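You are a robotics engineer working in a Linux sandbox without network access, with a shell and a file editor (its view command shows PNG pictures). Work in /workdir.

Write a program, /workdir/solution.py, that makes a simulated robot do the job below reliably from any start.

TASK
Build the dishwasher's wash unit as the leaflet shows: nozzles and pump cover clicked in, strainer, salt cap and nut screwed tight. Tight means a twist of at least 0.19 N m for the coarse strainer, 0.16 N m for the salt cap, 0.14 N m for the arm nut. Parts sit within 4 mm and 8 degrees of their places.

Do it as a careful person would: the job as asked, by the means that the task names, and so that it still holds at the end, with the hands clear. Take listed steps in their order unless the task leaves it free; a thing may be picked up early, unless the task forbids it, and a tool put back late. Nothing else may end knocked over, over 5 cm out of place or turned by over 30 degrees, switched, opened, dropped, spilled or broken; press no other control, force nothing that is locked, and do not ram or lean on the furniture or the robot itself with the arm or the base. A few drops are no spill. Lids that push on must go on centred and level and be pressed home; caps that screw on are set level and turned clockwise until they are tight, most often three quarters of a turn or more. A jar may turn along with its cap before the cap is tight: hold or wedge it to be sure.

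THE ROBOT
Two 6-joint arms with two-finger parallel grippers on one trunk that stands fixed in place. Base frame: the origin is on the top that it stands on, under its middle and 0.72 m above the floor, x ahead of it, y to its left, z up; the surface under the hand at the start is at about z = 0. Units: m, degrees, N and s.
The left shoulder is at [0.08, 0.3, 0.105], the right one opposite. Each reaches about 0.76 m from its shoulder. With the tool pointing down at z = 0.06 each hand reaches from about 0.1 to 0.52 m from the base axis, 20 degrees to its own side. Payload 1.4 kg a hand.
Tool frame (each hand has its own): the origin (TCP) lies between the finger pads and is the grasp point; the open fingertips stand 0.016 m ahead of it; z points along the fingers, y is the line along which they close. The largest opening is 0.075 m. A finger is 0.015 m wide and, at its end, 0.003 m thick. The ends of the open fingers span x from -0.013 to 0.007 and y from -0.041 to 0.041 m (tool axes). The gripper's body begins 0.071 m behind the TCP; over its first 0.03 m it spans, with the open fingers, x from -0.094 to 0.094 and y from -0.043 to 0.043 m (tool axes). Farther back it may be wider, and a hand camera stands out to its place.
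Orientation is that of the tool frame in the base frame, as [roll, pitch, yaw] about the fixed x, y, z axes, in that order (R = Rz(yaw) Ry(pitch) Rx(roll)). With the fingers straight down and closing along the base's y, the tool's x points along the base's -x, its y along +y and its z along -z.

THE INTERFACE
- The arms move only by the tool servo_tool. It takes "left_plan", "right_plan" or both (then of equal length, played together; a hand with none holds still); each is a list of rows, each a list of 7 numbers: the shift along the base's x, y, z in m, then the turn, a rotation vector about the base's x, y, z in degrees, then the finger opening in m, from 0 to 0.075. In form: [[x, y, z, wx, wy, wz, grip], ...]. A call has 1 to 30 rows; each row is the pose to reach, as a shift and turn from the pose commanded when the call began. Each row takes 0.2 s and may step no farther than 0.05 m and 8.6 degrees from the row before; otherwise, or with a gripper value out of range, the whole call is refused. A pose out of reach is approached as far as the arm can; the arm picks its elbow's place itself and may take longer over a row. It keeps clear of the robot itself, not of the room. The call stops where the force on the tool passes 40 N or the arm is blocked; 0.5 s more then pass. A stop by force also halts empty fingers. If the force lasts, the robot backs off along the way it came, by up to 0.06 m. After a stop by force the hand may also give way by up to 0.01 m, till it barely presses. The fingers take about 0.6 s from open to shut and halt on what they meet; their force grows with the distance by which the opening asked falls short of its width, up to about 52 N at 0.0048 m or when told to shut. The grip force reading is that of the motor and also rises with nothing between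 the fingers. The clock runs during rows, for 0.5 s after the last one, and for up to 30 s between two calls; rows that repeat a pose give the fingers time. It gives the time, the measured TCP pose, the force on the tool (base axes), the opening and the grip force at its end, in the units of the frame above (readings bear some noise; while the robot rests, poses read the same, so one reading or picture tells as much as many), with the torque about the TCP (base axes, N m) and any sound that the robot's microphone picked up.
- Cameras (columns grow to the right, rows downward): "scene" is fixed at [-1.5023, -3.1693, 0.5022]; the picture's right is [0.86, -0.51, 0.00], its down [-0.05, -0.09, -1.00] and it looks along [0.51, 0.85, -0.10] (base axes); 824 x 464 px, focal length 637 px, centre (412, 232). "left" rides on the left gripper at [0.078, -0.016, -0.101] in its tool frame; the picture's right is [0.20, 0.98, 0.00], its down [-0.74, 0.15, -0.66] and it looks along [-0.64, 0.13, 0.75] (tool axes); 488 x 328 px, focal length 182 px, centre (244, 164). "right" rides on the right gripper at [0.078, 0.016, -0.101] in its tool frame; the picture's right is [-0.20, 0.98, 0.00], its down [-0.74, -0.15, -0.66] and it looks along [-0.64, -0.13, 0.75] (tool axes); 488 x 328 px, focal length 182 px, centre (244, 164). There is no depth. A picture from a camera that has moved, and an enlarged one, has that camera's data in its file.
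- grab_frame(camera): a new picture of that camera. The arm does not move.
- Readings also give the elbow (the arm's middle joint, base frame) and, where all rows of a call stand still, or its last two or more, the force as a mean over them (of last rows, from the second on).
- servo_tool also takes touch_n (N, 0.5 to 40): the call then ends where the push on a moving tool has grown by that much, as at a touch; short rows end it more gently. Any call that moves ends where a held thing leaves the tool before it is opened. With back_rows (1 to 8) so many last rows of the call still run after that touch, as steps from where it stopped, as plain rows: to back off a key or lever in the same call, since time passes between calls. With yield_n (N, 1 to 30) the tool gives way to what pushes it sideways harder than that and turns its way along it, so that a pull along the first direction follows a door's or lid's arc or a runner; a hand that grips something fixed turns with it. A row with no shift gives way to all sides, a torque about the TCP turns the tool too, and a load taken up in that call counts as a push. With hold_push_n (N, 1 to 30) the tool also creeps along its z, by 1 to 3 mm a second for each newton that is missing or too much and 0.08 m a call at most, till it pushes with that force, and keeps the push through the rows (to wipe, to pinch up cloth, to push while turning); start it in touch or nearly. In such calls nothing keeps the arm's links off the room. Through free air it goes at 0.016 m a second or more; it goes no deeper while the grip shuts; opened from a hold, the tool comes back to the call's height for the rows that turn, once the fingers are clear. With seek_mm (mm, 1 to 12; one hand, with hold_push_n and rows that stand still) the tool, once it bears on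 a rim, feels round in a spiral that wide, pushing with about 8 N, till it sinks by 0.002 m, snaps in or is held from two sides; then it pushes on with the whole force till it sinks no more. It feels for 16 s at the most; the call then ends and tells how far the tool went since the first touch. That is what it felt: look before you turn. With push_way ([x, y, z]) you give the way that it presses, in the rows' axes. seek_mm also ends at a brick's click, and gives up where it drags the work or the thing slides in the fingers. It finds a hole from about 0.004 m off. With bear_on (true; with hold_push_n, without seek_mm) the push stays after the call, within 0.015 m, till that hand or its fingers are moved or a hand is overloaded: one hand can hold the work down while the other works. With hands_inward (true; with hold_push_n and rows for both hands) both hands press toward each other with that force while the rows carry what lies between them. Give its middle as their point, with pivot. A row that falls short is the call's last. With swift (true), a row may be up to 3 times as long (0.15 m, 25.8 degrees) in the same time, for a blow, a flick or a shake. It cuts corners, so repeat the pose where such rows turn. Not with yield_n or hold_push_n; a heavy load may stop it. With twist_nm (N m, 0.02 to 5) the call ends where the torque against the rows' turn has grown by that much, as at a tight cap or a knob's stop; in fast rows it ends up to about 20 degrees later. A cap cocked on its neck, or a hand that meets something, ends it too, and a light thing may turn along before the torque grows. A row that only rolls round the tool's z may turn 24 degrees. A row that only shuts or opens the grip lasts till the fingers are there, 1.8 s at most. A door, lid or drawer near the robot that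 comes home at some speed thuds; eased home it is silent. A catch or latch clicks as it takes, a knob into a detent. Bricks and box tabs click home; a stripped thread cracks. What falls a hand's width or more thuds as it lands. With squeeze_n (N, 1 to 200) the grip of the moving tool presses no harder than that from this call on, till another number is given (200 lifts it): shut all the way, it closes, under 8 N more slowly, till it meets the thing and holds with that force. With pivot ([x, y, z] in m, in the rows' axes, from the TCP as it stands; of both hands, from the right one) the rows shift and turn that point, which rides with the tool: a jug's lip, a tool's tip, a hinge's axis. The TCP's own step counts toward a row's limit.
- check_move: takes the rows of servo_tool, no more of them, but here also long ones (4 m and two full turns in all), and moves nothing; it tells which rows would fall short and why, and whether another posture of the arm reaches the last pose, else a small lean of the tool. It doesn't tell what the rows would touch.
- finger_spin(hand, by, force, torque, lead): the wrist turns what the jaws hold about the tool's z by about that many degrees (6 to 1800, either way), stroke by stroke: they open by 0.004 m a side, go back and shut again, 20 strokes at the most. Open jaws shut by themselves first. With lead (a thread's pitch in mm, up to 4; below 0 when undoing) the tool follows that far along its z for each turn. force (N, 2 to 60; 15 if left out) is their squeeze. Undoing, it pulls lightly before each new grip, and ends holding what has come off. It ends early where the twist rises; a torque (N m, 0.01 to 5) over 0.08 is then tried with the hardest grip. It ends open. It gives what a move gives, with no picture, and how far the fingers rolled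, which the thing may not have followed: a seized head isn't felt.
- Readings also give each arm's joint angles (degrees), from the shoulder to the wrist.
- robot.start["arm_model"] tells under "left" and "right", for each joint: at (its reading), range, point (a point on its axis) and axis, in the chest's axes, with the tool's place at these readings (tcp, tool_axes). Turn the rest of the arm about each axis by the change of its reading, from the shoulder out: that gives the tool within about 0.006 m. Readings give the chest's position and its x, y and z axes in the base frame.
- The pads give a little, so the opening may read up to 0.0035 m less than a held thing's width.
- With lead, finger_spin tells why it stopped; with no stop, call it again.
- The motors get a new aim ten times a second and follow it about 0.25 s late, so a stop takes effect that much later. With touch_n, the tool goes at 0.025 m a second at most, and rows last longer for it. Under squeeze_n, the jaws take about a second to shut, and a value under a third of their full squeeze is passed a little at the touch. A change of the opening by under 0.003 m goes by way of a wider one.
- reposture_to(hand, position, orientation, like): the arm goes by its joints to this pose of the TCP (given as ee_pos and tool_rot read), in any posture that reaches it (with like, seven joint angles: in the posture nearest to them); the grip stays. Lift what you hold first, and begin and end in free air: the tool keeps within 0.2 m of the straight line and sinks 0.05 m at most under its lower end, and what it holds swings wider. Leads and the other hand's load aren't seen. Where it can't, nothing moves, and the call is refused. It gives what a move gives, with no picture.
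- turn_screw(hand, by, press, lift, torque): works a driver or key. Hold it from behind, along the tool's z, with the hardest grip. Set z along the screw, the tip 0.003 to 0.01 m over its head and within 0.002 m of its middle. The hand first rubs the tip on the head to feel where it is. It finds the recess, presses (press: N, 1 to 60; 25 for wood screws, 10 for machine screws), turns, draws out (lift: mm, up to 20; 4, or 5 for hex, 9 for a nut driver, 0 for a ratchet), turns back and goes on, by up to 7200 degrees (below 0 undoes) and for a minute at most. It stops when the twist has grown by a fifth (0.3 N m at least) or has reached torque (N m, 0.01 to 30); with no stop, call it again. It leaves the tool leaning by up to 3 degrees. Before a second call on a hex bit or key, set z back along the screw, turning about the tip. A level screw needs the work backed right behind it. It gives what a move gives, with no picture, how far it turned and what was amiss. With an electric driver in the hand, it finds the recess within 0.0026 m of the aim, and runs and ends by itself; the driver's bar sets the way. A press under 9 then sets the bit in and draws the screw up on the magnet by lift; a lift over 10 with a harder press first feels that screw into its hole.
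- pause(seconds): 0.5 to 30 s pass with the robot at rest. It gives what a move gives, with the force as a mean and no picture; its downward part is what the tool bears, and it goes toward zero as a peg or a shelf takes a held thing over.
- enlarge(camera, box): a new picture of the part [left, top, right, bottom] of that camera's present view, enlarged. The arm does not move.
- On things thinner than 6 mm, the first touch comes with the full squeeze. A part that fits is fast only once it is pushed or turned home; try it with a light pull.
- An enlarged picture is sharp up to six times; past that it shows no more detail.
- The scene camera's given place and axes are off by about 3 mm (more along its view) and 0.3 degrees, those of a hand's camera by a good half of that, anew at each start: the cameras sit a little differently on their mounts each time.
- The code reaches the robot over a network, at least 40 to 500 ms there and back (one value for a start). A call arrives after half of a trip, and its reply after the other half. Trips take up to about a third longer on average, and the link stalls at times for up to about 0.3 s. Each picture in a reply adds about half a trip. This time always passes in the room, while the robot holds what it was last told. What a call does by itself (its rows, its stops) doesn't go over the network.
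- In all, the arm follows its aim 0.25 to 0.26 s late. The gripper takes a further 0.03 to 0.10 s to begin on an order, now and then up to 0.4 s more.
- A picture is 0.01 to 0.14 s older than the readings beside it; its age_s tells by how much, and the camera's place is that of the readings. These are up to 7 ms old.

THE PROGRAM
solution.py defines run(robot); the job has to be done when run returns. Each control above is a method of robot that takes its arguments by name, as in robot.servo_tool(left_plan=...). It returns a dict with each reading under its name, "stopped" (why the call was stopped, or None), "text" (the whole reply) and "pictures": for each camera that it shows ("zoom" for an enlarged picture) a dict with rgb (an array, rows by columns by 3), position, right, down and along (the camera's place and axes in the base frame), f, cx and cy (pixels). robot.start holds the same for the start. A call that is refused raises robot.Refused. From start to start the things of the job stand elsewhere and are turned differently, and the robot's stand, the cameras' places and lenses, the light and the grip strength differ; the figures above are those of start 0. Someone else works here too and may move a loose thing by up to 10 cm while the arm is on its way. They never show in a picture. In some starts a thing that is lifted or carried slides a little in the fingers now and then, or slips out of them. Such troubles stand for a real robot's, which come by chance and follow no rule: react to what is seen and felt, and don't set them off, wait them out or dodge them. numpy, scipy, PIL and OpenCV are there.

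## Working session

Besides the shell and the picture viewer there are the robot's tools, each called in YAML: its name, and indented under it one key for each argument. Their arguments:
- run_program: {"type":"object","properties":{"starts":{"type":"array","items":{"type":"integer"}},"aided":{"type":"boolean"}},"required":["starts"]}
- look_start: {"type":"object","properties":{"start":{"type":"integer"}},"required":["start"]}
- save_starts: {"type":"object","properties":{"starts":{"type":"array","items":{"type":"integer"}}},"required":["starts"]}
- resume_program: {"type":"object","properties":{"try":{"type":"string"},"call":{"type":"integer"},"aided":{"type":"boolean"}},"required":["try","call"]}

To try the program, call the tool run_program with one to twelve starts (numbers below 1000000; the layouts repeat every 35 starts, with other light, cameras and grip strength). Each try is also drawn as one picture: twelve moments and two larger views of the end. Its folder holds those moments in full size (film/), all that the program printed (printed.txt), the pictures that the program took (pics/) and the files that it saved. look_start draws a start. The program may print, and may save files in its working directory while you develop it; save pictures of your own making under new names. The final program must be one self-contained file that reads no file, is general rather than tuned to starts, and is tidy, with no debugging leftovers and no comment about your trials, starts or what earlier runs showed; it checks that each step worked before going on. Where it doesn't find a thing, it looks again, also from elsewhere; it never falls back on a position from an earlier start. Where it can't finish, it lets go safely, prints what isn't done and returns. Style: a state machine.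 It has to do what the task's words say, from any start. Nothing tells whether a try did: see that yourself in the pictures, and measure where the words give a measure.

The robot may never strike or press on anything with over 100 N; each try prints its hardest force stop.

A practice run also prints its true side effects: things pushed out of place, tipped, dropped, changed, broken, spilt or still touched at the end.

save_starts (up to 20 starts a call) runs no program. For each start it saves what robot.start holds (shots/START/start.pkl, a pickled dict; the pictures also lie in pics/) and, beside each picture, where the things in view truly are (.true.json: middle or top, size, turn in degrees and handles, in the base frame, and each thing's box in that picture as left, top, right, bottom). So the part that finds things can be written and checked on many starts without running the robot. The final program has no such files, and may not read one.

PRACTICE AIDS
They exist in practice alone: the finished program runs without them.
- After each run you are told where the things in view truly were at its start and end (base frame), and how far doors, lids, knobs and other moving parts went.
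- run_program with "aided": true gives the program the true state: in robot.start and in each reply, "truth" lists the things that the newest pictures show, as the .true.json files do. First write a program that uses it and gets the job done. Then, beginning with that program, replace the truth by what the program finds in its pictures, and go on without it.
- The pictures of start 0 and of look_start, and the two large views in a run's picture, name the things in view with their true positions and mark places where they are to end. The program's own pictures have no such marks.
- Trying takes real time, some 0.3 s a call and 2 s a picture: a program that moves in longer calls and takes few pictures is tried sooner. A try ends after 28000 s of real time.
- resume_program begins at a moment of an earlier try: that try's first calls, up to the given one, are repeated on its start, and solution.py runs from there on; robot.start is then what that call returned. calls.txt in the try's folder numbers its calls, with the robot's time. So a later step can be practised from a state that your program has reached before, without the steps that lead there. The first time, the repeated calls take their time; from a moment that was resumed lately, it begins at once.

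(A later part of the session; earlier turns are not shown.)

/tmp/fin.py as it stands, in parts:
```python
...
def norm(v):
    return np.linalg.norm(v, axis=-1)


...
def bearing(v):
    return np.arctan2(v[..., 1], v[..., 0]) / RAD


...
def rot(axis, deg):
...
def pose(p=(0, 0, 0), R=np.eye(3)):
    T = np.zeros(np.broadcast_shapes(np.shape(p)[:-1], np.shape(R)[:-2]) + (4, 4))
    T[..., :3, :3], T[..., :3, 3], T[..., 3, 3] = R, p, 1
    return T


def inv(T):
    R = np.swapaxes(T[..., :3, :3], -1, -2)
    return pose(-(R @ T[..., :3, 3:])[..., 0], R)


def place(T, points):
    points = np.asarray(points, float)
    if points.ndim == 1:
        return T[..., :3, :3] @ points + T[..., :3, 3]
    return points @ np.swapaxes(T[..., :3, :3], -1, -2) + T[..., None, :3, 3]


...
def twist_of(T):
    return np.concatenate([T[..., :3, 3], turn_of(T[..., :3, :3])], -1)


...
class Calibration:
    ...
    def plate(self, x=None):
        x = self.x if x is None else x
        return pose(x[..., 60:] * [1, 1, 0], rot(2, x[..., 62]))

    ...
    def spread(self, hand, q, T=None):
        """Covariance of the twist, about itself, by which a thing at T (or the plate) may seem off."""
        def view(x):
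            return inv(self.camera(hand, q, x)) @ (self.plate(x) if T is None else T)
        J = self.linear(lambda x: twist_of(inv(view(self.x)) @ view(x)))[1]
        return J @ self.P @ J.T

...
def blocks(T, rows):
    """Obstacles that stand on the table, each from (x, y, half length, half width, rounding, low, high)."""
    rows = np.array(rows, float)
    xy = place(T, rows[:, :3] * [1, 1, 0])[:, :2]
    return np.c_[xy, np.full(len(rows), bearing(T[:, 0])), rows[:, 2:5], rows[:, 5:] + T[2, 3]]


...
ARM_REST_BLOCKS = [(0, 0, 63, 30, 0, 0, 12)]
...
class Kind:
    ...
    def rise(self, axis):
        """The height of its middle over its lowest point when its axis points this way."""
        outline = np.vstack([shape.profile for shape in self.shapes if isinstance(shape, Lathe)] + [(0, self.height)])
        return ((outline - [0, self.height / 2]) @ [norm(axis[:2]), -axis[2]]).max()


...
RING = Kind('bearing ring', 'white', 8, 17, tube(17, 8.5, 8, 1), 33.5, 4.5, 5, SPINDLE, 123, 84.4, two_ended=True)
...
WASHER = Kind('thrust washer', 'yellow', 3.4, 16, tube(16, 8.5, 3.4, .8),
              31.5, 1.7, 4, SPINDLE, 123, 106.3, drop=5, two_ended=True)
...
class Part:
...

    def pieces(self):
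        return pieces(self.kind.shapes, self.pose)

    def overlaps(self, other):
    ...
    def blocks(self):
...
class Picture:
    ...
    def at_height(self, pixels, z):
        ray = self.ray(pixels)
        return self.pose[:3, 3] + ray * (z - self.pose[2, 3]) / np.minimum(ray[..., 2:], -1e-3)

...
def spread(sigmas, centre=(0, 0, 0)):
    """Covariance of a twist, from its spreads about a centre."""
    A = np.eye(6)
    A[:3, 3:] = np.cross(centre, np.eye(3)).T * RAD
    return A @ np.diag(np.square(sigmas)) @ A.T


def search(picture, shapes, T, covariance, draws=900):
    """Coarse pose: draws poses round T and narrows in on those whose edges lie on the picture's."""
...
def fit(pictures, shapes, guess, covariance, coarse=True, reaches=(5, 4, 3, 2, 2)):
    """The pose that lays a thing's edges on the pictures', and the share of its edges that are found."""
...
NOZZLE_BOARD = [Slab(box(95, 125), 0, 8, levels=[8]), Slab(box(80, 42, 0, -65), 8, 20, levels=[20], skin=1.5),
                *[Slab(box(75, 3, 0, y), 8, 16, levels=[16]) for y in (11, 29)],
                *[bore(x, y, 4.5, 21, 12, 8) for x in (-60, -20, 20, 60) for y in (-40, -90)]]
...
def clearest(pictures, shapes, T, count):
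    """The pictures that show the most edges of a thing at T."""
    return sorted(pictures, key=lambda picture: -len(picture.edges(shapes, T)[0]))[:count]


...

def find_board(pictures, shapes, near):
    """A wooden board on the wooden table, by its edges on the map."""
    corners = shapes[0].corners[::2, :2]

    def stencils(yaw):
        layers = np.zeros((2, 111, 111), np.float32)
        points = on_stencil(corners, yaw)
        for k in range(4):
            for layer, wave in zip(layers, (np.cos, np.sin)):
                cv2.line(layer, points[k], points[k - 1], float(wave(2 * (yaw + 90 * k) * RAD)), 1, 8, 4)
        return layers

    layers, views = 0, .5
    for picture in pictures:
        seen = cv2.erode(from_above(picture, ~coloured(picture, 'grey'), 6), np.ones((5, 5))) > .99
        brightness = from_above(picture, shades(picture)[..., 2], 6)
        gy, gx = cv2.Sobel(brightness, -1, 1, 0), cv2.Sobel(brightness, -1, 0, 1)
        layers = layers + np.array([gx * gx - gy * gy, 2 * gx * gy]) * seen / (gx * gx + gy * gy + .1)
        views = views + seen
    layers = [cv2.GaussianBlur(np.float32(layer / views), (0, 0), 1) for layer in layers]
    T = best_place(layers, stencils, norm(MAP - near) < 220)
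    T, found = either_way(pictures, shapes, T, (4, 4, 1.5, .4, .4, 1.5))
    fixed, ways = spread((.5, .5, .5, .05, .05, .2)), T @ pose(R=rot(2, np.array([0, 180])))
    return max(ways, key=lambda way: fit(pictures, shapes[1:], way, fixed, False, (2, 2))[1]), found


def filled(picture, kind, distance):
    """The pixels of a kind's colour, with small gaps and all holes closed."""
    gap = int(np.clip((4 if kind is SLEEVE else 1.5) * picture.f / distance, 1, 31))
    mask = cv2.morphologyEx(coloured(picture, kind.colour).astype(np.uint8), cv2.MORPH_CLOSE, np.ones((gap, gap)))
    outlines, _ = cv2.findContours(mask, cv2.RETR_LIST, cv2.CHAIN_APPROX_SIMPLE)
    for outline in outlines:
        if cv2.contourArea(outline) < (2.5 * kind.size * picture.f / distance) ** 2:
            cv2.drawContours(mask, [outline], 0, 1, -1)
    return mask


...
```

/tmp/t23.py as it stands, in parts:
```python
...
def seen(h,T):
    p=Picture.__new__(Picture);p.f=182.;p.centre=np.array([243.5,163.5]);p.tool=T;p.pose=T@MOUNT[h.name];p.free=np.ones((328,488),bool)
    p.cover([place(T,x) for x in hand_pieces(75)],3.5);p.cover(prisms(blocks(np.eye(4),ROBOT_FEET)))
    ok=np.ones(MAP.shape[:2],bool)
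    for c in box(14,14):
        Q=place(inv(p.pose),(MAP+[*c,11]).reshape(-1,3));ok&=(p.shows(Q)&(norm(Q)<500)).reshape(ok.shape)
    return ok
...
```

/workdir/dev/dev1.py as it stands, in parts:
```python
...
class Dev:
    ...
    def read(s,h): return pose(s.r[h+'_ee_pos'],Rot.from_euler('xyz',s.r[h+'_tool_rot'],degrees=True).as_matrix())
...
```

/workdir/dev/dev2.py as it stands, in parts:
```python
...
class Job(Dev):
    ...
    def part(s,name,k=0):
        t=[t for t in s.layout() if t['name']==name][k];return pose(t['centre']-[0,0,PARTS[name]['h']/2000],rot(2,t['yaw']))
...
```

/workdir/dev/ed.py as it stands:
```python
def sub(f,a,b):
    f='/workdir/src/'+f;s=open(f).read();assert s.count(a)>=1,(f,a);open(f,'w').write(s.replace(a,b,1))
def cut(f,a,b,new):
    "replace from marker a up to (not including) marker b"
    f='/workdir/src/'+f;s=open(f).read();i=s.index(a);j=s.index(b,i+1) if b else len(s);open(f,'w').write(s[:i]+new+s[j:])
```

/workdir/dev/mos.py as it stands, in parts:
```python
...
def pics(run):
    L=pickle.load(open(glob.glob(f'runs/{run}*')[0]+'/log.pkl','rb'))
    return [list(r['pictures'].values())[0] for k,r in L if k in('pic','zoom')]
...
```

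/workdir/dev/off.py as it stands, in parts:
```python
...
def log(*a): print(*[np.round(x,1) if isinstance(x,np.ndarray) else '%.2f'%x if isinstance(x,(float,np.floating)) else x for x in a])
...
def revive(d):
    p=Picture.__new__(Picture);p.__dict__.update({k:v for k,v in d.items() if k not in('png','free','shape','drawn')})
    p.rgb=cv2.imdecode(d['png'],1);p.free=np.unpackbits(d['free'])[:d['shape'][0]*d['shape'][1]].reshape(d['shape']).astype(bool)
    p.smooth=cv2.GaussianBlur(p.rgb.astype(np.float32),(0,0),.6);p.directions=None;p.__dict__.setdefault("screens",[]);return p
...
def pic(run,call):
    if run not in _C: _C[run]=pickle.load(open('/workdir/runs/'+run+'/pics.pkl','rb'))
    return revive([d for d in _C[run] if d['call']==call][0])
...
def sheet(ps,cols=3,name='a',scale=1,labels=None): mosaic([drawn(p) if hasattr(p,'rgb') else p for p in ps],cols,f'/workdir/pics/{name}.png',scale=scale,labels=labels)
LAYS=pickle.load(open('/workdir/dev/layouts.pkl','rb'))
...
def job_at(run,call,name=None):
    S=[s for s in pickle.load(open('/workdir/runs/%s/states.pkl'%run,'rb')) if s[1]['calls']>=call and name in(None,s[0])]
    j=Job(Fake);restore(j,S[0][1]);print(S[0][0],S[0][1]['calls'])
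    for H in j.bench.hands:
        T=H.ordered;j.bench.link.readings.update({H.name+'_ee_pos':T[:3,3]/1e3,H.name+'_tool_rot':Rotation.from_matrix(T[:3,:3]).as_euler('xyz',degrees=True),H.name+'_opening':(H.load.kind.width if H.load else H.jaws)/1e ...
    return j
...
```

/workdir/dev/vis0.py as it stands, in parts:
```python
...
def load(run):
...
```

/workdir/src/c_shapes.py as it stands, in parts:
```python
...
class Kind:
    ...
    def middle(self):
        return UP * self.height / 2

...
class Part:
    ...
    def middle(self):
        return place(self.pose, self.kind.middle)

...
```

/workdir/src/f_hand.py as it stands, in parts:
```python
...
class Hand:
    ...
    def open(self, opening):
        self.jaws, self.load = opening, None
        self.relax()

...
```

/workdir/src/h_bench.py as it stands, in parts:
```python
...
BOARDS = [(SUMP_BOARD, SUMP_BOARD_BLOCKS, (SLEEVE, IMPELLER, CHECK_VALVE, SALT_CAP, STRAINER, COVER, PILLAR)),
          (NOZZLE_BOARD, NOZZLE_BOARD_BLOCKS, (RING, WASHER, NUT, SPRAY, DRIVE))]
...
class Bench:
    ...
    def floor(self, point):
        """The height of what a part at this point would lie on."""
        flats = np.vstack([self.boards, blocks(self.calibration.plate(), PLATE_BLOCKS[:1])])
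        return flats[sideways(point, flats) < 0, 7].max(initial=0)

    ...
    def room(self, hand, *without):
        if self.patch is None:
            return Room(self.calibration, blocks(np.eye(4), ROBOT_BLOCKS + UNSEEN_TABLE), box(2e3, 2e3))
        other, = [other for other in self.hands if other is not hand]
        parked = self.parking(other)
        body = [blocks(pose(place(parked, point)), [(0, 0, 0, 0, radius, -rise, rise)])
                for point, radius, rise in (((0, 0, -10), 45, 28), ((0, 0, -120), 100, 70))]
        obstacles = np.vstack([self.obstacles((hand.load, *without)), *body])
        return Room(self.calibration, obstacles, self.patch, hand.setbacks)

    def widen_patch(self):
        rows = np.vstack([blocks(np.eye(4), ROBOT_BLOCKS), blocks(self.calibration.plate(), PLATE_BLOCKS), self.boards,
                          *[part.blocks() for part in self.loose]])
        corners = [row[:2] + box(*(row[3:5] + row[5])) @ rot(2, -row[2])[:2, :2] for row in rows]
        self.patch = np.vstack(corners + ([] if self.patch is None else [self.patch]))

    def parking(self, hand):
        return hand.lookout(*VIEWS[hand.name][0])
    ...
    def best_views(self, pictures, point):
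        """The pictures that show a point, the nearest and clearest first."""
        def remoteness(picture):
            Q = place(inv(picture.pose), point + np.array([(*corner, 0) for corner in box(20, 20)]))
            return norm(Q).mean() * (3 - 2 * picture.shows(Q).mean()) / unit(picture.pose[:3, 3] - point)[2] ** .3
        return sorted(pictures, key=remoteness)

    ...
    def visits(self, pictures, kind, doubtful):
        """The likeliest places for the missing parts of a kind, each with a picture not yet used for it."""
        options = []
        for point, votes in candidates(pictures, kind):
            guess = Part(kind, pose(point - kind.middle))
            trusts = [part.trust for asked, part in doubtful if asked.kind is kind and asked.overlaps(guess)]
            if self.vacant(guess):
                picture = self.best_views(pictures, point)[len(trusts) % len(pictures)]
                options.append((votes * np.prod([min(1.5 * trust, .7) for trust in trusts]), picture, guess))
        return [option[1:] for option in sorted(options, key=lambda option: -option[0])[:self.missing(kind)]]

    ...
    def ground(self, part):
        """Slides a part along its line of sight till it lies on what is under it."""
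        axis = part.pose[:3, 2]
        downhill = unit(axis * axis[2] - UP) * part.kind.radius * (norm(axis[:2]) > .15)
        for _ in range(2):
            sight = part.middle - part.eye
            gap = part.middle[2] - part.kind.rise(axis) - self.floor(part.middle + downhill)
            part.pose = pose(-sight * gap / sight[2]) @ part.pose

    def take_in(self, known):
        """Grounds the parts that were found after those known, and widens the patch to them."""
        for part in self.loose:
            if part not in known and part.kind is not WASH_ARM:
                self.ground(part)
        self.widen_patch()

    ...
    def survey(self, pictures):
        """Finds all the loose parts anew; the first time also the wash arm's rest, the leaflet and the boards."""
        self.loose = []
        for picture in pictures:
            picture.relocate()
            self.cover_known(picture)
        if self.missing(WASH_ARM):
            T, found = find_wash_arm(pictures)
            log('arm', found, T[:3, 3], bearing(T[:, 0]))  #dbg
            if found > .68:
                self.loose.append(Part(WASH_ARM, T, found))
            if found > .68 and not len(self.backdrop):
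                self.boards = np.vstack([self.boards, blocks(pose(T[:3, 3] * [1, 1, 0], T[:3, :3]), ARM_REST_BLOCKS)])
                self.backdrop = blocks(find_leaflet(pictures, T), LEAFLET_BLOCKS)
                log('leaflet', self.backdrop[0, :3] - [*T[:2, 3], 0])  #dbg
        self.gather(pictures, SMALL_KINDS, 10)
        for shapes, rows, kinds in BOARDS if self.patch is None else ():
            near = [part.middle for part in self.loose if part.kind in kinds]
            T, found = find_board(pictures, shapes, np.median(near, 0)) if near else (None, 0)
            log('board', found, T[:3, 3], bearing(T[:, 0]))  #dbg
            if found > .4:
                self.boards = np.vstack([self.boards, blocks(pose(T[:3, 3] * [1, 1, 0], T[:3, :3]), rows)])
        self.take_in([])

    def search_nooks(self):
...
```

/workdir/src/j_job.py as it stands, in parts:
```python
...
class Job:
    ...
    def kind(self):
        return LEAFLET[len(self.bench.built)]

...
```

run_program:
  starts: [46,58,52,29]
  aided: true

```text
start 46: the program ran to its end; ended at 189 s after 126 calls; force stops 0; side effects: none; picture: runs/045_start46/film.png
truly, at the start (base frame, m): sump plate middle [0.28, -0.041, 0.062], turned -91.0 degrees; check valve middle [0.311, 0.364, 0.023], turned 161.0 degrees; mesh sleeve middle [0.242, 0.323, 0.028], turned 152.0 degrees; arm pillar middle [0.532, 0.266, 0.031], turned 56.0 degrees; bearing ring middle [0.35, -0.29, 0.02], turned -90.0 degrees; wash arm middle [0.445, -0.03, 0.019], turned -90.0 degrees; thrust washer middle [0.35, -0.38, 0.018], turned -90.0 degrees; pump cover middle [0.125, 0.079, 0.017], turned 41.0 degrees; coarse strainer middle [0.433, 0.364, 0.038], turned -177.0 degrees; salt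 cap middle [0.381, 0.281, 0.019], turned 147.0 degrees; arm nut middle [0.138, -0.386, 0.011], turned 88.0 degrees; drive nozzle middle [0.467, -0.295, 0.011], turned 9.0 degrees; spray nozzle middle [0.321, -0.481, 0.011], turned -30.0 degrees; spray nozzle middle [0.516, -0.341, 0.011], turned -54.0 degrees; sump board middle [0.339, 0.276, 0.012], turned -88.0 degrees; nozzle board middle [0.33, -0.335, 0.01], turned -90.0 degrees
truly, at the end (base frame, m): sump plate middle [0.28, -0.041, 0.062], turned -91.0 degrees; check valve middle [0.311, 0.364, 0.023], turned 161.0 degrees; pump impeller middle [0.119, 0.193, 0.014], turned 148.0 degrees; mesh sleeve middle [0.242, 0.323, 0.028], turned 152.0 degrees; arm pillar middle [0.532, 0.266, 0.031], turned 56.0 degrees; bearing ring middle [0.35, -0.29, 0.02], turned -90.0 degrees; wash arm middle [0.445, -0.03, 0.019], turned -90.0 degrees; thrust washer middle [0.35, -0.38, 0.018], turned -90.0 degrees; pump cover middle [0.125, 0.079, 0.017], turned 41.0 degrees; coarse strainer middle [0.433, 0.364, 0.038], turned -177.0 degrees; salt cap middle [0.381, 0.281, 0.019], turned 147.0 degrees; arm nut middle [0.138, -0.386, 0.011], turned 88.0 degrees; spray nozzle middle [0.24, -0.315, 0.023], turned -135.0 degrees; spray nozzle middle [0.159, -0.244, 0.011], turned 74.0 degrees; spray nozzle middle [0.321, -0.481, 0.011], turned -30.0 degrees; spray nozzle middle [0.149, -0.152, 0.011], turned 19.0 degrees
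built 0 calls 126 cpu 23 real 12:35 208

start 58: the program ran to its end; ended at 242 s after 141 calls; force stops 0; side effects: none; picture: runs/045_start58/film.png
truly, at the start (base frame, m): sump plate middle [0.31, 0.186, 0.062], turned -90.0 degrees; pump impeller middle [0.449, 0.725, 0.014], turned 165.0 degrees; mesh sleeve middle [0.502, 0.617, 0.02], turned -173.0 degrees; wash arm middle [0.451, 0.216, 0.019], turned -90.0 degrees; thrust washer middle [0.392, -0.13, 0.018], turned -94.0 degrees; pump cover middle [0.083, 0.493, 0.017], turned 124.0 degrees; coarse strainer middle [0.214, 0.724, 0.03], turned -144.0 degrees; salt cap middle [0.432, 0.452, 0.019], turned -126.0 degrees; arm nut middle [0.469, -0.145, 0.019], turned 123.0 degrees; drive nozzle middle [0.396, -0.09, 0.019], turned 131.0 degrees; drive nozzle middle [0.472, -0.052, 0.019], turned 45.0 degrees; cutlery holder middle [0.38, -0.385, 0.051], turned 0.0 degrees; arm rest middle [0.451, 0.216, 0.006], turned -90.0 degrees; tall hoop middle [0.25, -0.34, 0.064], turned -90.0 degrees; low hoop middle [0.25, -0.374, 0.048], turned -90.0 degrees; low hoop middle [0.25, -0.408, 0.048], turned -90.0 degrees
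truly, at the end (base frame, m): sump plate middle [0.31, 0.186, 0.062], turned -90.0 degrees; mesh sleeve middle [0.502, 0.617, 0.02], turned -173.0 degrees; arm pillar middle [0.231, 0.389, 0.031], turned -30.0 degrees; bearing ring middle [0.398, -0.04, 0.02], turned -94.0 degrees; wash arm middle [0.451, 0.216, 0.019], turned -90.0 degrees; thrust washer middle [0.392, -0.13, 0.018], turned -94.0 degrees; pump cover middle [0.083, 0.493, 0.017], turned 124.0 degrees; coarse strainer middle [0.214, 0.724, 0.03], turned -144.0 degrees; salt cap middle [0.432, 0.452, 0.019], turned -126.0 degrees; arm nut middle [0.469, -0.145, 0.019], turned 123.0 degrees; spray nozzle middle [0.285, 0.026, 0.011], turned -65.0 degrees; spray nozzle middle [0.174, 0.151, 0.011], turned -41.0 degrees; tall hoop middle [0.25, -0.442, 0.064], turned -90.0 degrees; tall hoop middle [0.25, -0.476, 0.064], turned -90.0 degrees; low hoop middle [0.25, -0.408, 0.048], turned -90.0 degrees; tall hoop middle [0.25, -0.34, 0.064], turned -90.0 degrees
built 0 calls 141 cpu 25 real 12:35 249

start 52: the program ran to its end; ended at 215 s after 117 calls; force stops 0; side effects: none; picture: runs/045_start52/film.png
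truly, at the start (base frame, m): sump plate middle [0.297, 0.08, 0.062], turned -87.0 degrees; check valve middle [0.422, 0.461, 0.023], turned -9.0 degrees; arm pillar middle [0.382, 0.283, 0.039], turned -102.0 degrees; bearing ring middle [0.35, -0.19, 0.02], turned -90.0 degrees; wash arm middle [0.447, 0.062, 0.019], turned -92.0 degrees; thrust washer middle [0.35, -0.28, 0.018], turned -90.0 degrees; coarse strainer middle [0.338, 0.402, 0.038], turned 128.0 degrees; salt cap middle [0.294, 0.549, 0.011], turned 6.0 degrees; spray nozzle middle [0.417, -0.338, 0.011], turned -76.0 degrees; spray nozzle middle [0.504, -0.276, 0.007], turned 75.0 degrees; drive nozzle middle [0.321, -0.349, 0.011], turned 179.0 degrees; sump board middle [0.342, 0.374, 0.012], turned -91.0 degrees; nozzle board middle [0.33, -0.235, 0.01], turned -90.0 degrees; tall hoop middle [0.25, -0.49, 0.064], turned -90.0 degrees; cutlery holder middle [0.38, -0.535, 0.051], turned 0.0 degrees; arm rest middle [0.447, 0.062, 0.006], turned -92.0 degrees
truly, at the end (base frame, m): sump plate middle [0.297, 0.08, 0.062], turned -87.0 degrees; check valve middle [0.422, 0.461, 0.023], turned -9.0 degrees; pump impeller middle [0.147, 0.305, 0.014], turned -43.0 degrees; mesh sleeve middle [0.24, 0.376, 0.028], turned 95.0 degrees; arm pillar middle [0.382, 0.283, 0.039], turned -102.0 degrees; bearing ring middle [0.35, -0.19, 0.02], turned -90.0 degrees; wash arm middle [0.447, 0.062, 0.019], turned -92.0 degrees; thrust washer middle [0.35, -0.28, 0.018], turned -90.0 degrees; coarse strainer middle [0.338, 0.402, 0.038], turned 128.0 degrees; salt cap middle [0.294, 0.549, 0.011], turned 6.0 degrees; arm nut middle [0.573, -0.195, 0.011], turned 85.0 degrees; spray nozzle middle [0.215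, -0.119, 0.011], turned 114.0 degrees; spray nozzle middle [0.267, -0.353, 0.011], turned -45.0 degrees; drive nozzle middle [0.182, -0.313, 0.011], turned 30.0 degrees; spray nozzle middle [0.211, -0.207, 0.019], turned 25.0 degrees; spray nozzle middle [0.202, -0.356, 0.011], turned 57.0 degrees
built 0 calls 117 cpu 20 real 12:35 215

start 29: the program ran to its end; ended at 197 s after 115 calls; force stops 0; side effects: none; picture: runs/045_start29/film.png
truly, at the start (base frame, m): sump plate middle [0.34, -0.13, 0.062], turned -90.0 degrees; mesh sleeve middle [0.158, 0.151, 0.02], turned 61.0 degrees; arm pillar middle [0.583, 0.114, 0.031], turned 42.0 degrees; bearing ring middle [0.312, -0.421, 0.02], turned -95.0 degrees; wash arm middle [0.495, -0.13, 0.019], turned -90.0 degrees; thrust washer middle [0.305, -0.511, 0.018], turned -95.0 degrees; pump cover middle [0.481, 0.163, 0.025], turned 153.0 degrees; coarse strainer middle [0.395, 0.156, 0.038], turned 80.0 degrees; salt cap middle [0.339, 0.251, 0.019], turned -70.0 degrees; arm nut middle [0.362, -0.441, 0.019], turned 155.0 degrees; spray nozzle middle [0.439, -0.308, 0.011], turned 22.0 degrees; spray nozzle middle [0.369, -0.291, 0.011], turned -6.0 degrees; drive nozzle middle [0.387, -0.526, 0.019], turned -83.0 degrees; spray nozzle middle [0.449, -0.186, 0.011], turned -78.0 degrees; sump board middle [0.39, 0.18, 0.012], turned -85.0 degrees; arm rest middle [0.495, -0.13, 0.006], turned -90.0 degrees
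truly, at the end (base frame, m): sump plate middle [0.34, -0.13, 0.062], turned -90.0 degrees; check valve middle [0.21, -0.016, 0.015], turned 126.0 degrees; pump impeller middle [0.062, 0.161, 0.014], turned -162.0 degrees; mesh sleeve middle [0.158, 0.151, 0.02], turned 61.0 degrees; arm pillar middle [0.583, 0.114, 0.031], turned 42.0 degrees; bearing ring middle [0.312, -0.421, 0.02], turned -95.0 degrees; wash arm middle [0.495, -0.13, 0.019], turned -90.0 degrees; thrust washer middle [0.305, -0.511, 0.018], turned -95.0 degrees; pump cover middle [0.481, 0.163, 0.025], turned 153.0 degrees; coarse strainer middle [0.395, 0.156, 0.038], turned 80.0 degrees; salt cap middle [0.339, 0.251, 0.019], turned -70.0 degrees; arm nut middle [0.362, -0.441, 0.019], turned 155.0 degrees; spray nozzle middle [0.224, -0.206, 0.011], turned -106.0 degrees; drive nozzle middle [0.387, -0.526, 0.019], turned -83.0 degrees; spray nozzle middle [0.303, -0.303, 0.011], turned 25.0 degrees; spray nozzle middle [0.247, -0.57, 0.007], turned 173.0 degrees
built 0 calls 115 cpu 20 real 12:35 207
```

```bash
cd /workdir; for s in 46 58 52 29; do echo "-- $s"; sed -n '/FORGET/,$p' runs/045_start$s/log.txt | grep -v "==" | sed 's/array//g' | cut -c1-330; done
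```

```text
-- 46
86|112 FORGET [('mesh sleeve', ([238., 319.,  28.])), ('spray nozzle', ([ 238., -314.,   31.])), ('spray nozzle', ([ 147., -158.,   11.])), ('spray nozzle', ([ 155., -248.,   11.])), ('pump impeller', ([116., 191.,  14.]))]
114|158 inspect mesh sleeve [237.8 322.4  23.9] mesh sleeve 0.69 [238.5 322.3  29.3] 0.84
116|163 inspect pump impeller [122.6 191.6  17.5] pump impeller 0.69 [117.4 190.7  13. ] 0.54
119|172 inspect arm nut [ 139.2 -388.5   15. ] arm nut 0.79 [ 140.  -386.5    8.7] 1.09
121|175 inspect spray nozzle [ 160.  -245.8   15. ] spray nozzle 0.67 [ 158.4 -248.8    7.3] 0.56
124|185 inspect spray nozzle [ 241.9 -323.    15. ] spray nozzle 0.60 [ 245.4 -312.9   22.6] 1.25
126|189 inspect spray nozzle [ 147.8 -155.9   15. ] spray nozzle 0.59 [ 146.5 -151.3    5.4] 0.69
126|189 L11 pics 65 cpu 23 bearing ring [7. 5. 0.] t0/0 q0.88; spray nozzle [7. 5. 0.] t0/0 q0.73; spray nozzle [12.  7.  0.] t0/0 q0.78; spray nozzle [10.  5.  8.] t1/0 q0.60
-- 58
79|117 FORGET [('pump impeller', ([447., 730.,  14.])), ('arm pillar', ([228., 387.,  31.])), ('spray nozzle', ([174., 151.,  11.])), ('mesh sleeve', ([500., 619.,  20.])), ('pump cover', ([ 78., 491.,  17.]))]
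112|176 inspect spray nozzle [173.9 148.5  15. ] spray nozzle 0.58 [178.  150.9   4.1] 0.47
114|183 inspect mesh sleeve [501.2 617.8  23.9] mesh sleeve 0.76 [496.5 613.7  25.8] 0.76
115|183 inspect pump impeller [442.5 716.5  17.5] pump impeller 0.71 [445.3 723.7  18.5] 0.76
117|186 inspect pump cover [ 81.4 486.5  21. ] pump cover 0.77 [ 81.7 488.5  19.7] 1.38
120|193 inspect arm pillar [ -33.9 -263.7   35.1] arm pillar 0.00 [ -33.9 -263.7   66.3] 0.00
122|196 inspect arm pillar [ 532.5 -625.3   35.1] arm pillar 0.00 [ 532.5 -625.3   66.3] 0.00
125|203 inspect arm pillar [229.2 387.7  35.1] arm pillar 0.00 [229.2 387.7  66.3] 0.00
127|207 inspect arm pillar [-36.2 286.4  35.1] arm pillar 0.23 [-64.1 298.7  14.3] 86.30
130|218 inspect arm pillar [ 367.6 -758.8   35.1] arm pillar 0.00 [ 367.6 -758.8   66.3] 0.00
133|225 inspect arm pillar [ 34.1 186.9  35.1] arm pillar 0.00 [ 34.1 186.9  66.3] 0.00
136|230 inspect arm pillar [ 326.1 -636.7   35.2] arm pillar 0.00 [ 326.1 -636.7   66.3] 0.00
138|235 inspect arm pillar [ 355.  -359.6   35.1] arm pillar 0.00 [ 355.  -359.6   66.3] 0.00
141|242 inspect arm pillar [-36.2 286.4  35.1] arm pillar 0.00 [-36.2 286.4  66.3] 0.00
141|242 L23 pics 70 cpu 25 MISSED arm pillar [230.37 390.84  31.  ] t0; bearing ring [11. -5. -8.] t0/0 q0.80; arm nut [-16.  -7.  12.] t0/0 q0.78; drive nozzle [-9. -7.  8.] t3/0 q0.65; drive nozzle [-16. -10.  12.] t2/0 q0.70; spray nozzle [ 7. -3.  0.] t2/0 q0.79
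-- 52
73|119 FORGET [('mesh sleeve', ([225., 378.,  28.])), ('pump cover', ([97., 89., 17.])), ('spray nozzle', ([ 254., -354.,   11.])), ('spray nozzle', ([ 189., -357.,   11.])), ('drive nozzle', ([ 168., -315.,   11.])), ('spray nozzle', ([ 199., -207.,   19.])), ('arm nut', ([ 560., -194.,   11.])), ('pump impeller', ([133., 305.,
105|181 inspect mesh sleeve [227.7 374.   23.9] mesh sleeve 0.71 [224.8 378.1  30.2] 1.42
106|181 inspect pump impeller [137.9 302.6  17.5] pump impeller 0.60 [132.3 306.1  14.4] 1.03
108|187 inspect pump cover [95.6 86.2 21. ] pump cover 0.80 [96.9 88.9 16.5] 0.15
111|200 inspect spray nozzle [ 199.7 -210.9   15. ] spray nozzle 0.66 [ 198.4 -203.     5.5] 2.19
113|207 inspect arm nut [ 554.7 -190.8   15. ] arm nut 0.81 [ 562.8 -193.     4. ] 0.82
115|213 inspect spray nozzle [ 251.7 -354.3   15. ] spray nozzle 0.70 [ 251.1 -354.6    3.9] 1.06
116|213 inspect spray nozzle [ 187.4 -357.4   15. ] spray nozzle 0.59 [ 184.  -358.     0.4] 0.79
117|213 inspect drive nozzle [ 167.3 -314.6   15. ] drive nozzle 0.67 [ 164.1 -314.     2.3] 1.42
117|213 L17 pics 62 cpu 20 
-- 29
76|112 FORGET [('mesh sleeve', ([161., 148.,  20.])), ('pump impeller', ([ 65., 158.,  14.])), ('drive nozzle', ([ 231., -303.,   11.])), ('spray nozzle', ([ 226., -210.,   11.])), ('arm pillar', ([586., 109.,  31.]))]
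105|168 inspect mesh sleeve [159.3 149.1  23.9] mesh sleeve 0.76 [161.7 146.4  22.4] 1.53
107|174 inspect arm pillar [583.6 110.2  35.1] arm pillar 0.79 [587.  110.7  29.2] 0.09
109|178 inspect pump impeller [ 74.1 159.8  17.5] pump impeller 0.62 [ 64.4 157.4  12.8] 1.04
112|187 inspect spray nozzle [ 224.1 -209.5   15. ] spray nozzle 0.60 [ 226.  -207.6    3.6] 0.83
115|197 inspect drive nozzle [ 229.6 -298.9   15. ] drive nozzle 0.62 [ 228.5 -301.7   -1.1] 2.13
115|197 L29 pics 57 cpu 20 extra drive nozzle [ 230. -303.   11.] q0.62
```

```bash
cd /workdir; export OMP_NUM_THREADS=1; grep " board " runs/045_start58/log.txt runs/043_start58/log.txt | cut -c1-200; python - <<'EOF'
exec(open('dev/off.py').read())
print([(t['name'],t['centre'],t['yaw']) for t in LAYS[23] if 'board' in t['name'] or 'ring' in t['name'] or 'washer' in t['name']])
run='045_start58';j=job_at(run,100);D=pickle.load(open('runs/%s/pics.pkl'%run,'rb'));print(j.bench.boards)
ps=[revive(d) for d in D if d['call']<=46 and d['hand']=='right']
P=np.array([375,-85,10.]);ps=j.bench.best_views(ps,P)[:3]
sheet([pic(run,125)]+ps,2,'a',1.2)
EOF
for f in runs/044_start*/log.txt; do grep -h " L[0-9]* pics" $f | cut -c1-260; done
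```

```text
runs/045_start58/log.txt:79|117 board 0.66 [325.7 534.3  -0.9] -90.59
runs/045_start58/log.txt:79|117 board 0.41 [405.  -83.5  -0.6] 87.14
runs/043_start58/log.txt:80|157 board 0.69 [327.6 535.   -2.9] -90.85
runs/043_start58/log.txt:80|157 board 0.41 [399.4 -83.6  -0.5] -92.87
[('bearing ring', [0.398, -0.04, 0.02], -94.0), ('thrust washer', [0.392, -0.13, 0.018], -94.0), ('hoop board', [0.305, -0.425, 0.016], -90.0)]
NEXT 141
[[449.27 218.7   90.42  63.    30.     0.     0.    12.  ]
 [325.71 534.31 -90.59 105.   125.     0.     0.     8.  ]
 [236.97 463.21 -90.59  16.    16.     0.     0.    24.  ]
 [404.96 -83.55  87.14  95.   125.     0.     0.     8.  ]
 [384.98 -82.55  87.14  75.    12.     0.     0.    16.  ]
 [469.87 -86.79  87.14  80.    42.     0.     0.    20.  ]]
74|111 L5 pics 40 cpu 38 
75|146 L8 pics 39 cpu 38 bearing ring [ 6.  1. -8.] t0/0 q0.85; thrust washer [10.  4. -8.] t0/0 q0.80; nozzle board [ 11.   2. 180.]
81|131 L10 pics 41 cpu 40 bearing ring [-5. -6.  0.] t0/0 q0.81; wash arm [-5. -3. -5.] t0/0 q0.97; coarse strainer [-4. -7. -1.] t0/0 q0.75; arm nut [-7. -5.  0.] t0/0 q0.78; drive nozzle [-6. -5.  0.] t3/0 q0.73; spray nozzle [-6. -6.  0.] t1/0 q0.71; arm pi
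87|131 L11 pics 46 cpu 42 MISSED arm nut [ 133.04 -389.63   11.  ] t0; spray nozzle [6. 6. 0.] t0/0 q0.72; spray nozzle [11.  6.  0.] t0/0 q0.78; spray nozzle [2. 5. 8.] t0/0 q0.56
79|136 L13 pics 39 cpu 35 mesh sleeve [ 7.  5. -8.] t0/0 q0.74; pump cover [ 5.  4. -8.] t0/0 q0.77; spray nozzle [ 8. -2. -8.] t0/0 q0.78; nozzle board [-5.  4.  0.]; extra spray nozzle [ 258. -330.   11.] q0.65
75|132 L14 pics 39 cpu 37 bearing ring [ 4.  6. -8.] t0/0 q0.77; thrust washer [ 4.  3. -8.] t0/0 q0.80
81|153 L21 pics 41 cpu 41 
79|125 L27 pics 42 cpu 39 
71|112 L28 pics 40 cpu 38 
72|144 L30 pics 39 cpu 38 spray nozzle [2. 7. 0.] t1/0 q0.76
77|117 L6 pics 41 cpu 40 wash arm [-3. -6. -0.] t1/0 q0.94
74|129 L17 pics 40 cpu 37 
```

View /workdir/pics/a.png

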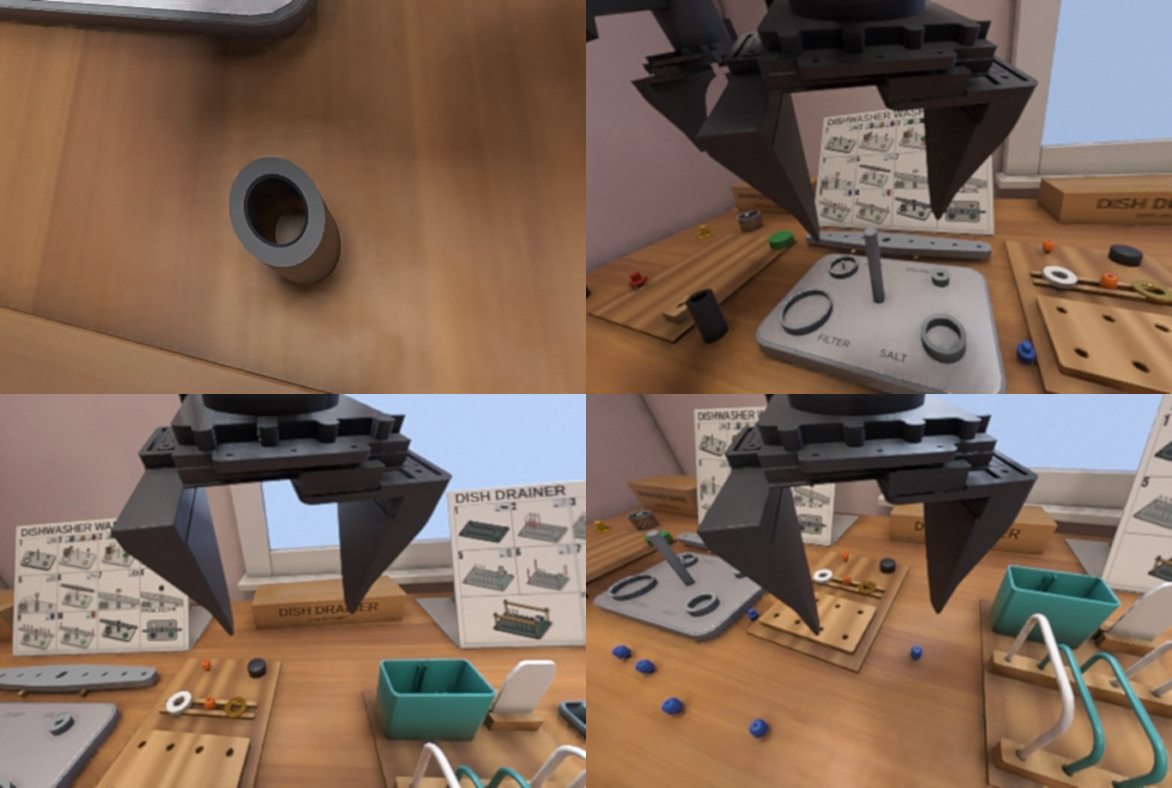

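```bash
cd /workdir; export OMP_NUM_THREADS=1; sed -n 240,256p src/c_shapes.py; cat > /tmp/t26.py <<'EOF'
exec(open('dev/off.py').read())
import re
from multiprocessing import Pool
def slid(p,z):
    s=p.middle-p.eye;return p.middle+s*(z-p.middle[2])/s[2]
def rails(a,b): return pose((a+b)/2*[1,1,0],rot(2,bearing(b-a)))@pose([0,-20,0])
def one(run):
    s=int(run.split('start')[1]);txt=open('runs/%s/log.txt'%run).read();last=int(re.search(r'(\d+)\|\d+ arm ([\d.]+)',txt)[1]);f0=re.findall(r'\d board ([\d.]+)',txt)[1]
    j=job_at(run,last+1);D=pickle.load(open('runs/%s/pics.pkl'%run,'rb'));b=j.bench
    ps=[revive(d) for d in D if d['call']<=last][-20:]
    P={p.kind.name:p for p in b.loose};L={t['name']:np.array(t['centre'])*1e3 for t in LAYS[s%35]};off=(b.calibration.plate()[:3,3]-L['sump plate'])*[1,1,0]
    if 'bearing ring' not in P or 'thrust washer' not in P: return run,'missing'
    G=rails(L['bearing ring']+off,L['thrust washer']+off)
    a,c=slid(P['bearing ring'],20),slid(P['thrust washer'],17.7);T=rails(a,c)
    e=lambda T:twist_of(inv(G)@T)[[0,1,5]].round(0)
    cl=clearest(ps,NOZZLE_BOARD,T,3);T1,f=fit(cl,NOZZLE_BOARD,T,spread((3,3,1.5,.4,.4,2)))
    B=b.boards[b.boards[:,3]==95]
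    return run,'len %.0f'%norm((a-c)[:2]),'rails',e(T),'fit',e(T1),'%.2f'%f,'old',e(pose([*B[0,:2],0],rot(2,B[0,2]))) if len(B) else None,f0,'ring y',place(inv(T1),a)[1].round(),place(inv(T1),c)[1].round()
for r in Pool(4).map(one,[r[5:] for r in sorted(glob.glob('runs/04[345]_*')) if glob.glob(r+'/pics.pkl')]): print(*r)
print(sorted({(t['name'],t['centre'][2]) for L in LAYS.values() for t in L if t['name'] in('bearing ring','thrust washer')}))
EOF
python /tmp/t26.py | grep -v -E "^(NEXT|RUMMAGE)"
```

```text
        return pieces(self.kind.shapes, self.pose)

    def overlaps(self, other):
        return norm(self.middle - other.middle) < .8 * (self.kind.radius + other.kind.radius)

    def blocks(self):
        kind, T = self.kind, self.pose
        if kind is WASH_ARM:
            return blocks(T, [(0, 0, 60, 24, 0, 0, 14), (0, 0, 165, 3, 15, 0, 14)])
        axis = T[:3, 2]
        length = max(0, norm(axis[:2]) * kind.height / 2 - (1 - abs(axis[2])) * kind.radius / 2)
        row = 0, 0, length, 0, kind.radius, -kind.rise(axis), kind.rise(-axis)
        return blocks(pose(self.middle, rot(2, bearing(axis))), [row])


043_start41 len 88 rails [ 1. -3.  1.] fit [-0. -5.  1.] 0.59 old [ 1. 21.  0.] 0.47 ring y 22.0 23.0
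043_start44 len 88 rails [ 0. -5.  0.] fit [ 1. -7. -1.] 0.72 old [-0. -6. -1.] 0.74 ring y 22.0 23.0
043_start52 len 90 rails [4. 1. 1.] fit [3. 0. 0.] 0.56 old [3. 2. 0.] 0.75 ring y 21.0 22.0
043_start55 len 91 rails [ 5. -1.  1.] fit [ 4.  1. -0.] 0.60 old [ 4.  1. -0.] 0.77 ring y 17.0 19.0
043_start58 len 91 rails [-2.  1. -3.] fit [-2.  2.  0.] 0.66 old [-1. 24.  1.] 0.41 ring y 21.0 15.0
043_start60 len 89 rails [3. 0. 6.] fit [-0. -7.  1.] 0.60 old [ 1. -6. -0.] 0.56 ring y 22.0 31.0
043_start61 len 91 rails [-1.  6.  1.] fit [-2.  4.  1.] 0.75 old [  -1.   22. -178.] 0.45 ring y 21.0 22.0
043_start66 len 92 rails [ 8. -8.  0.] fit [  5. -10.   0.] 0.61 old [  9.  14. 180.] 0.48 ring y 22.0 23.0
043_start67 len 88 rails [-1. -2.  1.] fit [ 0. -0.  0.] 0.74 old [ 0. -1.  0.] 0.85 ring y 18.0 19.0
043_start68 len 91 rails [-2. -1.  1.] fit [-1.  2.  1.] 0.77 old [-1.  0.  1.] 0.71 ring y 17.0 17.0
043_start72 len 90 rails [  5. -11.   2.] fit [ 5. -3.  0.] 0.62 old [   5.   14. -179.] 0.40 ring y 11.0 13.0
043_start74 len 90 rails [1. 5. 1.] fit [2. 6. 0.] 0.75 old [ 1. 20.  0.] 0.44 ring y 20.0 20.0
044_start40 len 91 rails [-1. -2.  1.] fit [-4. -2.  1.] 0.63 old [-0. -0.  1.] 0.77 ring y 20.0 21.0
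044_start43 len 88 rails [-2.  2.  3.] fit [-1. -1.  0.] 0.76 old [  -1.   12. -180.] 0.46 ring y 21.0 25.0
044_start45 len 88 rails [ 5. -5. -0.] fit [-2. -2.  0.] 0.65 old [ 4. -2.  0.] 0.67 ring y 17.0 17.0
044_start46 len 90 rails [-5.  3. -2.] fit [-2.  1.  0.] 0.59 old [-2.  1.  0.] 0.59 ring y 23.0 20.0
044_start48 len 92 rails [-3. -2.  0.] fit [-5. -4. -0.] 0.76 old [-4. -5. -1.] 0.78 ring y 22.0 23.0
044_start49 len 90 rails [-1. -1.  0.] fit [ 0. -1. -0.] 0.85 old [-1. 18.  0.] 0.43 ring y 20.0 21.0
044_start56 len 91 rails [2. 1. 0.] fit [1. 3. 0.] 0.81 old [1. 2. 0.] 0.84 ring y 19.0 19.0
044_start62 len 92 rails [ 3.  0. -1.] fit [2. 3. 0.] 0.66 old [3. 4. 0.] 0.75 ring y 18.0 16.0
044_start63 len 89 rails [0. 1. 0.] fit [0. 0. 0.] 0.79 old [0. 0. 0.] 0.80 ring y 21.0 21.0
044_start65 len 91 rails [-6.  1.  1.] fit [-2.  1.  0.] 0.79 old [-5. -0.  1.] 0.65 ring y 20.0 22.0
044_start76 len 88 rails [4. 2. 1.] fit [4. 3. 0.] 0.59 old [3. 5. 0.] 0.80 ring y 19.0 19.0
044_start87 len 90 rails [3. 0. 1.] fit [ 1. -1.  1.] 0.58 old [2. 1. 0.] 0.73 ring y 21.0 21.0
045_start29 len 90 rails [ 1. -3. -0.] fit [ 0. -3. -1.] 0.75 old [ 1. -3. -1.] 0.71 ring y 20.0 20.0
045_start46 len 92 rails [-5.  5. -3.] fit [-3.  0.  0.] 0.67 old [-3.  2.  0.] 0.64 ring y 27.0 22.0
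045_start52 len 90 rails [4. 0. 1.] fit [2. 1. 0.] 0.69 old [2. 2. 0.] 0.71 ring y 19.0 20.0
045_start58 len 93 rails [-0.  1. -3.] fit [-2.  0.  1.] 0.66 old [  -0.   31. -179.] 0.41 ring y 24.0 17.0
[('bearing ring', 0.02), ('thrust washer', 0.018)]
```

```bash
cd /workdir; export OMP_NUM_THREADS=1; cat > /tmp/e5.py <<'EOF'
exec(open('/workdir/dev/ed.py').read())
sub('c_shapes.py','''    def pieces(self):
        return pieces(self.kind.shapes, self.pose)
''','''    def at_height(self, z):
        """Where its middle would be at this height, on the line along which it was seen."""
        sight = self.middle - self.eye
        return self.eye + sight * (z - self.eye[2]) / sight[2]

    def pieces(self):
        return pieces(self.kind.shapes, self.pose)
''')
sub('h_bench.py','''            sight = part.middle - part.eye
            gap = part.middle[2] - part.kind.rise(axis) - self.floor(part.middle + downhill)
            part.pose = pose(-sight * gap / sight[2]) @ part.pose
''','''            middle = part.at_height(self.floor(part.middle + downhill) + part.kind.rise(axis))
            part.pose = pose(middle - part.middle) @ part.pose
''')
sub('g_find.py','''def filled(picture''','''def find_rails(pictures, parts):
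    """The nozzle board by the ring and the washer, if they are among the parts and lie on its rails; else None."""
    ends = [part.at_height(16 + kind.height / 2) for kind in (RING, WASHER) for part in parts if part.kind is kind]
    if len(ends) < 2 or abs(norm(ends[1] - ends[0]) - 90) > 8:
        return None
    T = pose(np.mean(ends, 0) * [1, 1, 0], rot(2, bearing(ends[1] - ends[0]))) @ pose([0, -20, 0])
    return fit(clearest(pictures, NOZZLE_BOARD, T, 3), NOZZLE_BOARD, T, spread((3, 3, 1.5, .4, .4, 2)))


def filled(picture''')
sub('g_find.py','''def find_board(pictures, shapes, near):
    """A wooden board on the wooden table, by its edges on the map."""
    corners = shapes[0].corners[::2, :2]
''','''def find_board(pictures, shapes, parts):
    """A wooden board on the wooden table amid these parts, by its edges on the map."""
    corners, near = shapes[0].corners[::2, :2], np.median([part.middle for part in parts], 0)
''')
sub('h_bench.py','''        for shapes, rows, kinds in BOARDS if self.patch is None else ():
            near = [part.middle for part in self.loose if part.kind in kinds]
            T, found = find_board(pictures, shapes, np.median(near, 0)) if near else (None, 0)
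            log('board', found, T[:3, 3], bearing(T[:, 0]))  #dbg
            if found > .4:
                self.boards = np.vstack([self.boards, blocks(pose(T[:3, 3] * [1, 1, 0], T[:3, :3]), rows)])
        self.take_in([])
''','''        if self.patch is None:
            self.find_boards(pictures)
        self.take_in([])

    def find_boards(self, pictures):
        for shapes, rows, kinds in BOARDS:
            parts = [part for part in self.loose if part.kind in kinds]
            if parts:
                T, found = find_rails(pictures, parts) or find_board(pictures, shapes, parts)
                log('board', found, T[:3, 3], bearing(T[:, 0]))  #dbg
                if found > .4:
                    self.add_board(T, rows)

    def add_board(self, T, rows):
        self.boards = np.vstack([self.boards, blocks(pose(T[:3, 3] * [1, 1, 0], T[:3, :3]), rows)])
''')
sub('h_bench.py','''self.boards = np.vstack([self.boards, blocks(pose(T[:3, 3] * [1, 1, 0], T[:3, :3]), ARM_REST_BLOCKS)])''','self.add_board(T, ARM_REST_BLOCKS)')
sub('h_bench.py','votes * np.prod([min(1.5 * trust, .7) for trust in trusts])','votes * (1.5 * np.array(trusts)).clip(.2, .7).prod()')
EOF
python /tmp/e5.py; dev/final.sh /tmp/fin.py; python - <<'EOF'
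import re,glob,collections
# back-off statistics and press forces in run 044
F=[];n=collections.Counter()
for f in sorted(glob.glob('/workdir/runs/044_*/log.txt')):
    t=open(f).read()
    F+= [float(x) for x in re.findall(r'press .* F ([-\d.]+)',t)]
    for m in re.finditer(r'(eased|unclicked) \[.*probe (\d)',t): n[m[2],m[1]]+=1
    print(f[-15:-8],'strain>9N:',[(l.split('|')[0],l.split('F')[-1].strip()) for l in t.split('\n') if '  strain' in l and sum(float(x)**2 for x in l.split('F')[-1].strip(' []').split())>81][:7])
print(max(F),sorted(n.items()))
EOF
```

```text
2481 /tmp/fin.py
start40 strain>9N: []
start43 strain>9N: [('351', '[-2.1 -2.5  8.8]')]
start45 strain>9N: []
start46 strain>9N: []
start48 strain>9N: []
start49 strain>9N: []
start56 strain>9N: []
start62 strain>9N: []
start63 strain>9N: []
start65 strain>9N: []
start76 strain>9N: [('694', '[ 1.7 -4.5  9.9]')]
start87 strain>9N: [('807', '[ 3.  -5.7  8.8]'), ('808', '[ 3.4 -9.9 13.8]')]
20.5 [(('0', 'eased'), 71), (('0', 'unclicked'), 25), (('1', 'eased'), 18), (('1', 'unclicked'), 9), (('2', 'eased'), 4), (('2', 'unclicked'), 6), (('3', 'eased'), 4), (('3', 'unclicked'), 3), (('4', 'unclicked'), 3), (('5', 'eased'), 1), (('5', 'unclicked'), 2), (('6', 'eased'), 2)]
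```

```bash
cd /workdir; python - <<'EOF'
import re,glob
for f in sorted(glob.glob('/workdir/runs/044_*/log.txt')):
    seq=[];plan=''
    for l in open(f):
        if ' plan ' in l: plan=re.sub(r' rest.*','',l.strip());seq=[]
        m=re.search(r'(\d+)\|\d+ (eased|unclicked) \[(.*)\] ([\d.]+) F.*tips ([-\d.]+) probe (\d)',l)
        if m:
            seq.append('c%s %s[%s] tips%s'%(m[1],m[2][0],' '.join(m[3].split()),m[5]))
            if m[2]=='eased' and int(m[6])>=3: print(f[-15:-8],plan,'\n   ',' | '.join(seq))
EOF
```

```text
start40 559|794 plan spray nozzle right cost 0.9 lean -15 hole 86 
    c586 u[5.2 1.] tips14.0 | c606 u[3.1 -0.4] tips13.9 | c623 u[3.6 -0.1] tips14.1 | c641 e[-0.4 -0.7] tips13.9
start40 755|1038 plan drive nozzle right cost 0.5 lean 10 hole -162 
    c779 u[2.2 -0.9] tips13.7 | c796 u[2.4 0.1] tips13.7 | c814 u[2. -0.2] tips13.7 | c833 u[2. -1.1] tips13.6 | c850 u[3.1 0.6] tips13.5 | c865 e[-0.1 0.8] tips13.5
start43 745|1296 plan drive nozzle right cost 0.9 lean 10 hole 162 
    c773 u[2.1 -0.1] tips14.9 | c791 u[3.1 0.8] tips14.9 | c811 u[0.6 -0.7] tips14.8 | c833 e[1. 0.8] tips14.7
start45 609|887 plan spray nozzle left cost 2.3 lean 30 hole 124 
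    c641 u[5.2 -3.2] tips17.0 | c660 u[7. -2.2] tips16.9 | c685 u[6.5 -2.5] tips16.9 | c706 e[0.5 1.4] tips16.8
start65 746|1336 plan drive nozzle right cost 0.6 lean 10 hole -162 
    c769 u[0.3 -1.8] tips14.0 | c785 u[1.6 -0.4] tips13.9 | c801 u[1.7 -1.5] tips14.0 | c821 u[3.7 -0.2] tips13.7 | c833 u[4.1 -0.1] tips13.6 | c852 u[2.6 -0.1] tips13.7 | c888 e[1.4 0.3] tips13.8
start87 257|411 plan pump cover left cost 0.2 lean 10 hole 0 
    c304 e[0.2 0.8] tips11.3
start87 851|1443 plan spray nozzle left cost 7.2 lean -40 hole -124 
    c877 u[5.3 0.1] tips18.2 | c893 u[3.1 2.6] tips18.2 | c912 u[3.8 1.9] tips18.0 | c935 u[1.2 -2.8] tips18.1 | c956 u[-1.2 -2.5] tips18.1 | c977 u[0.7 -2.8] tips18.1 | c994 e[0. -1.4] tips18.4
```

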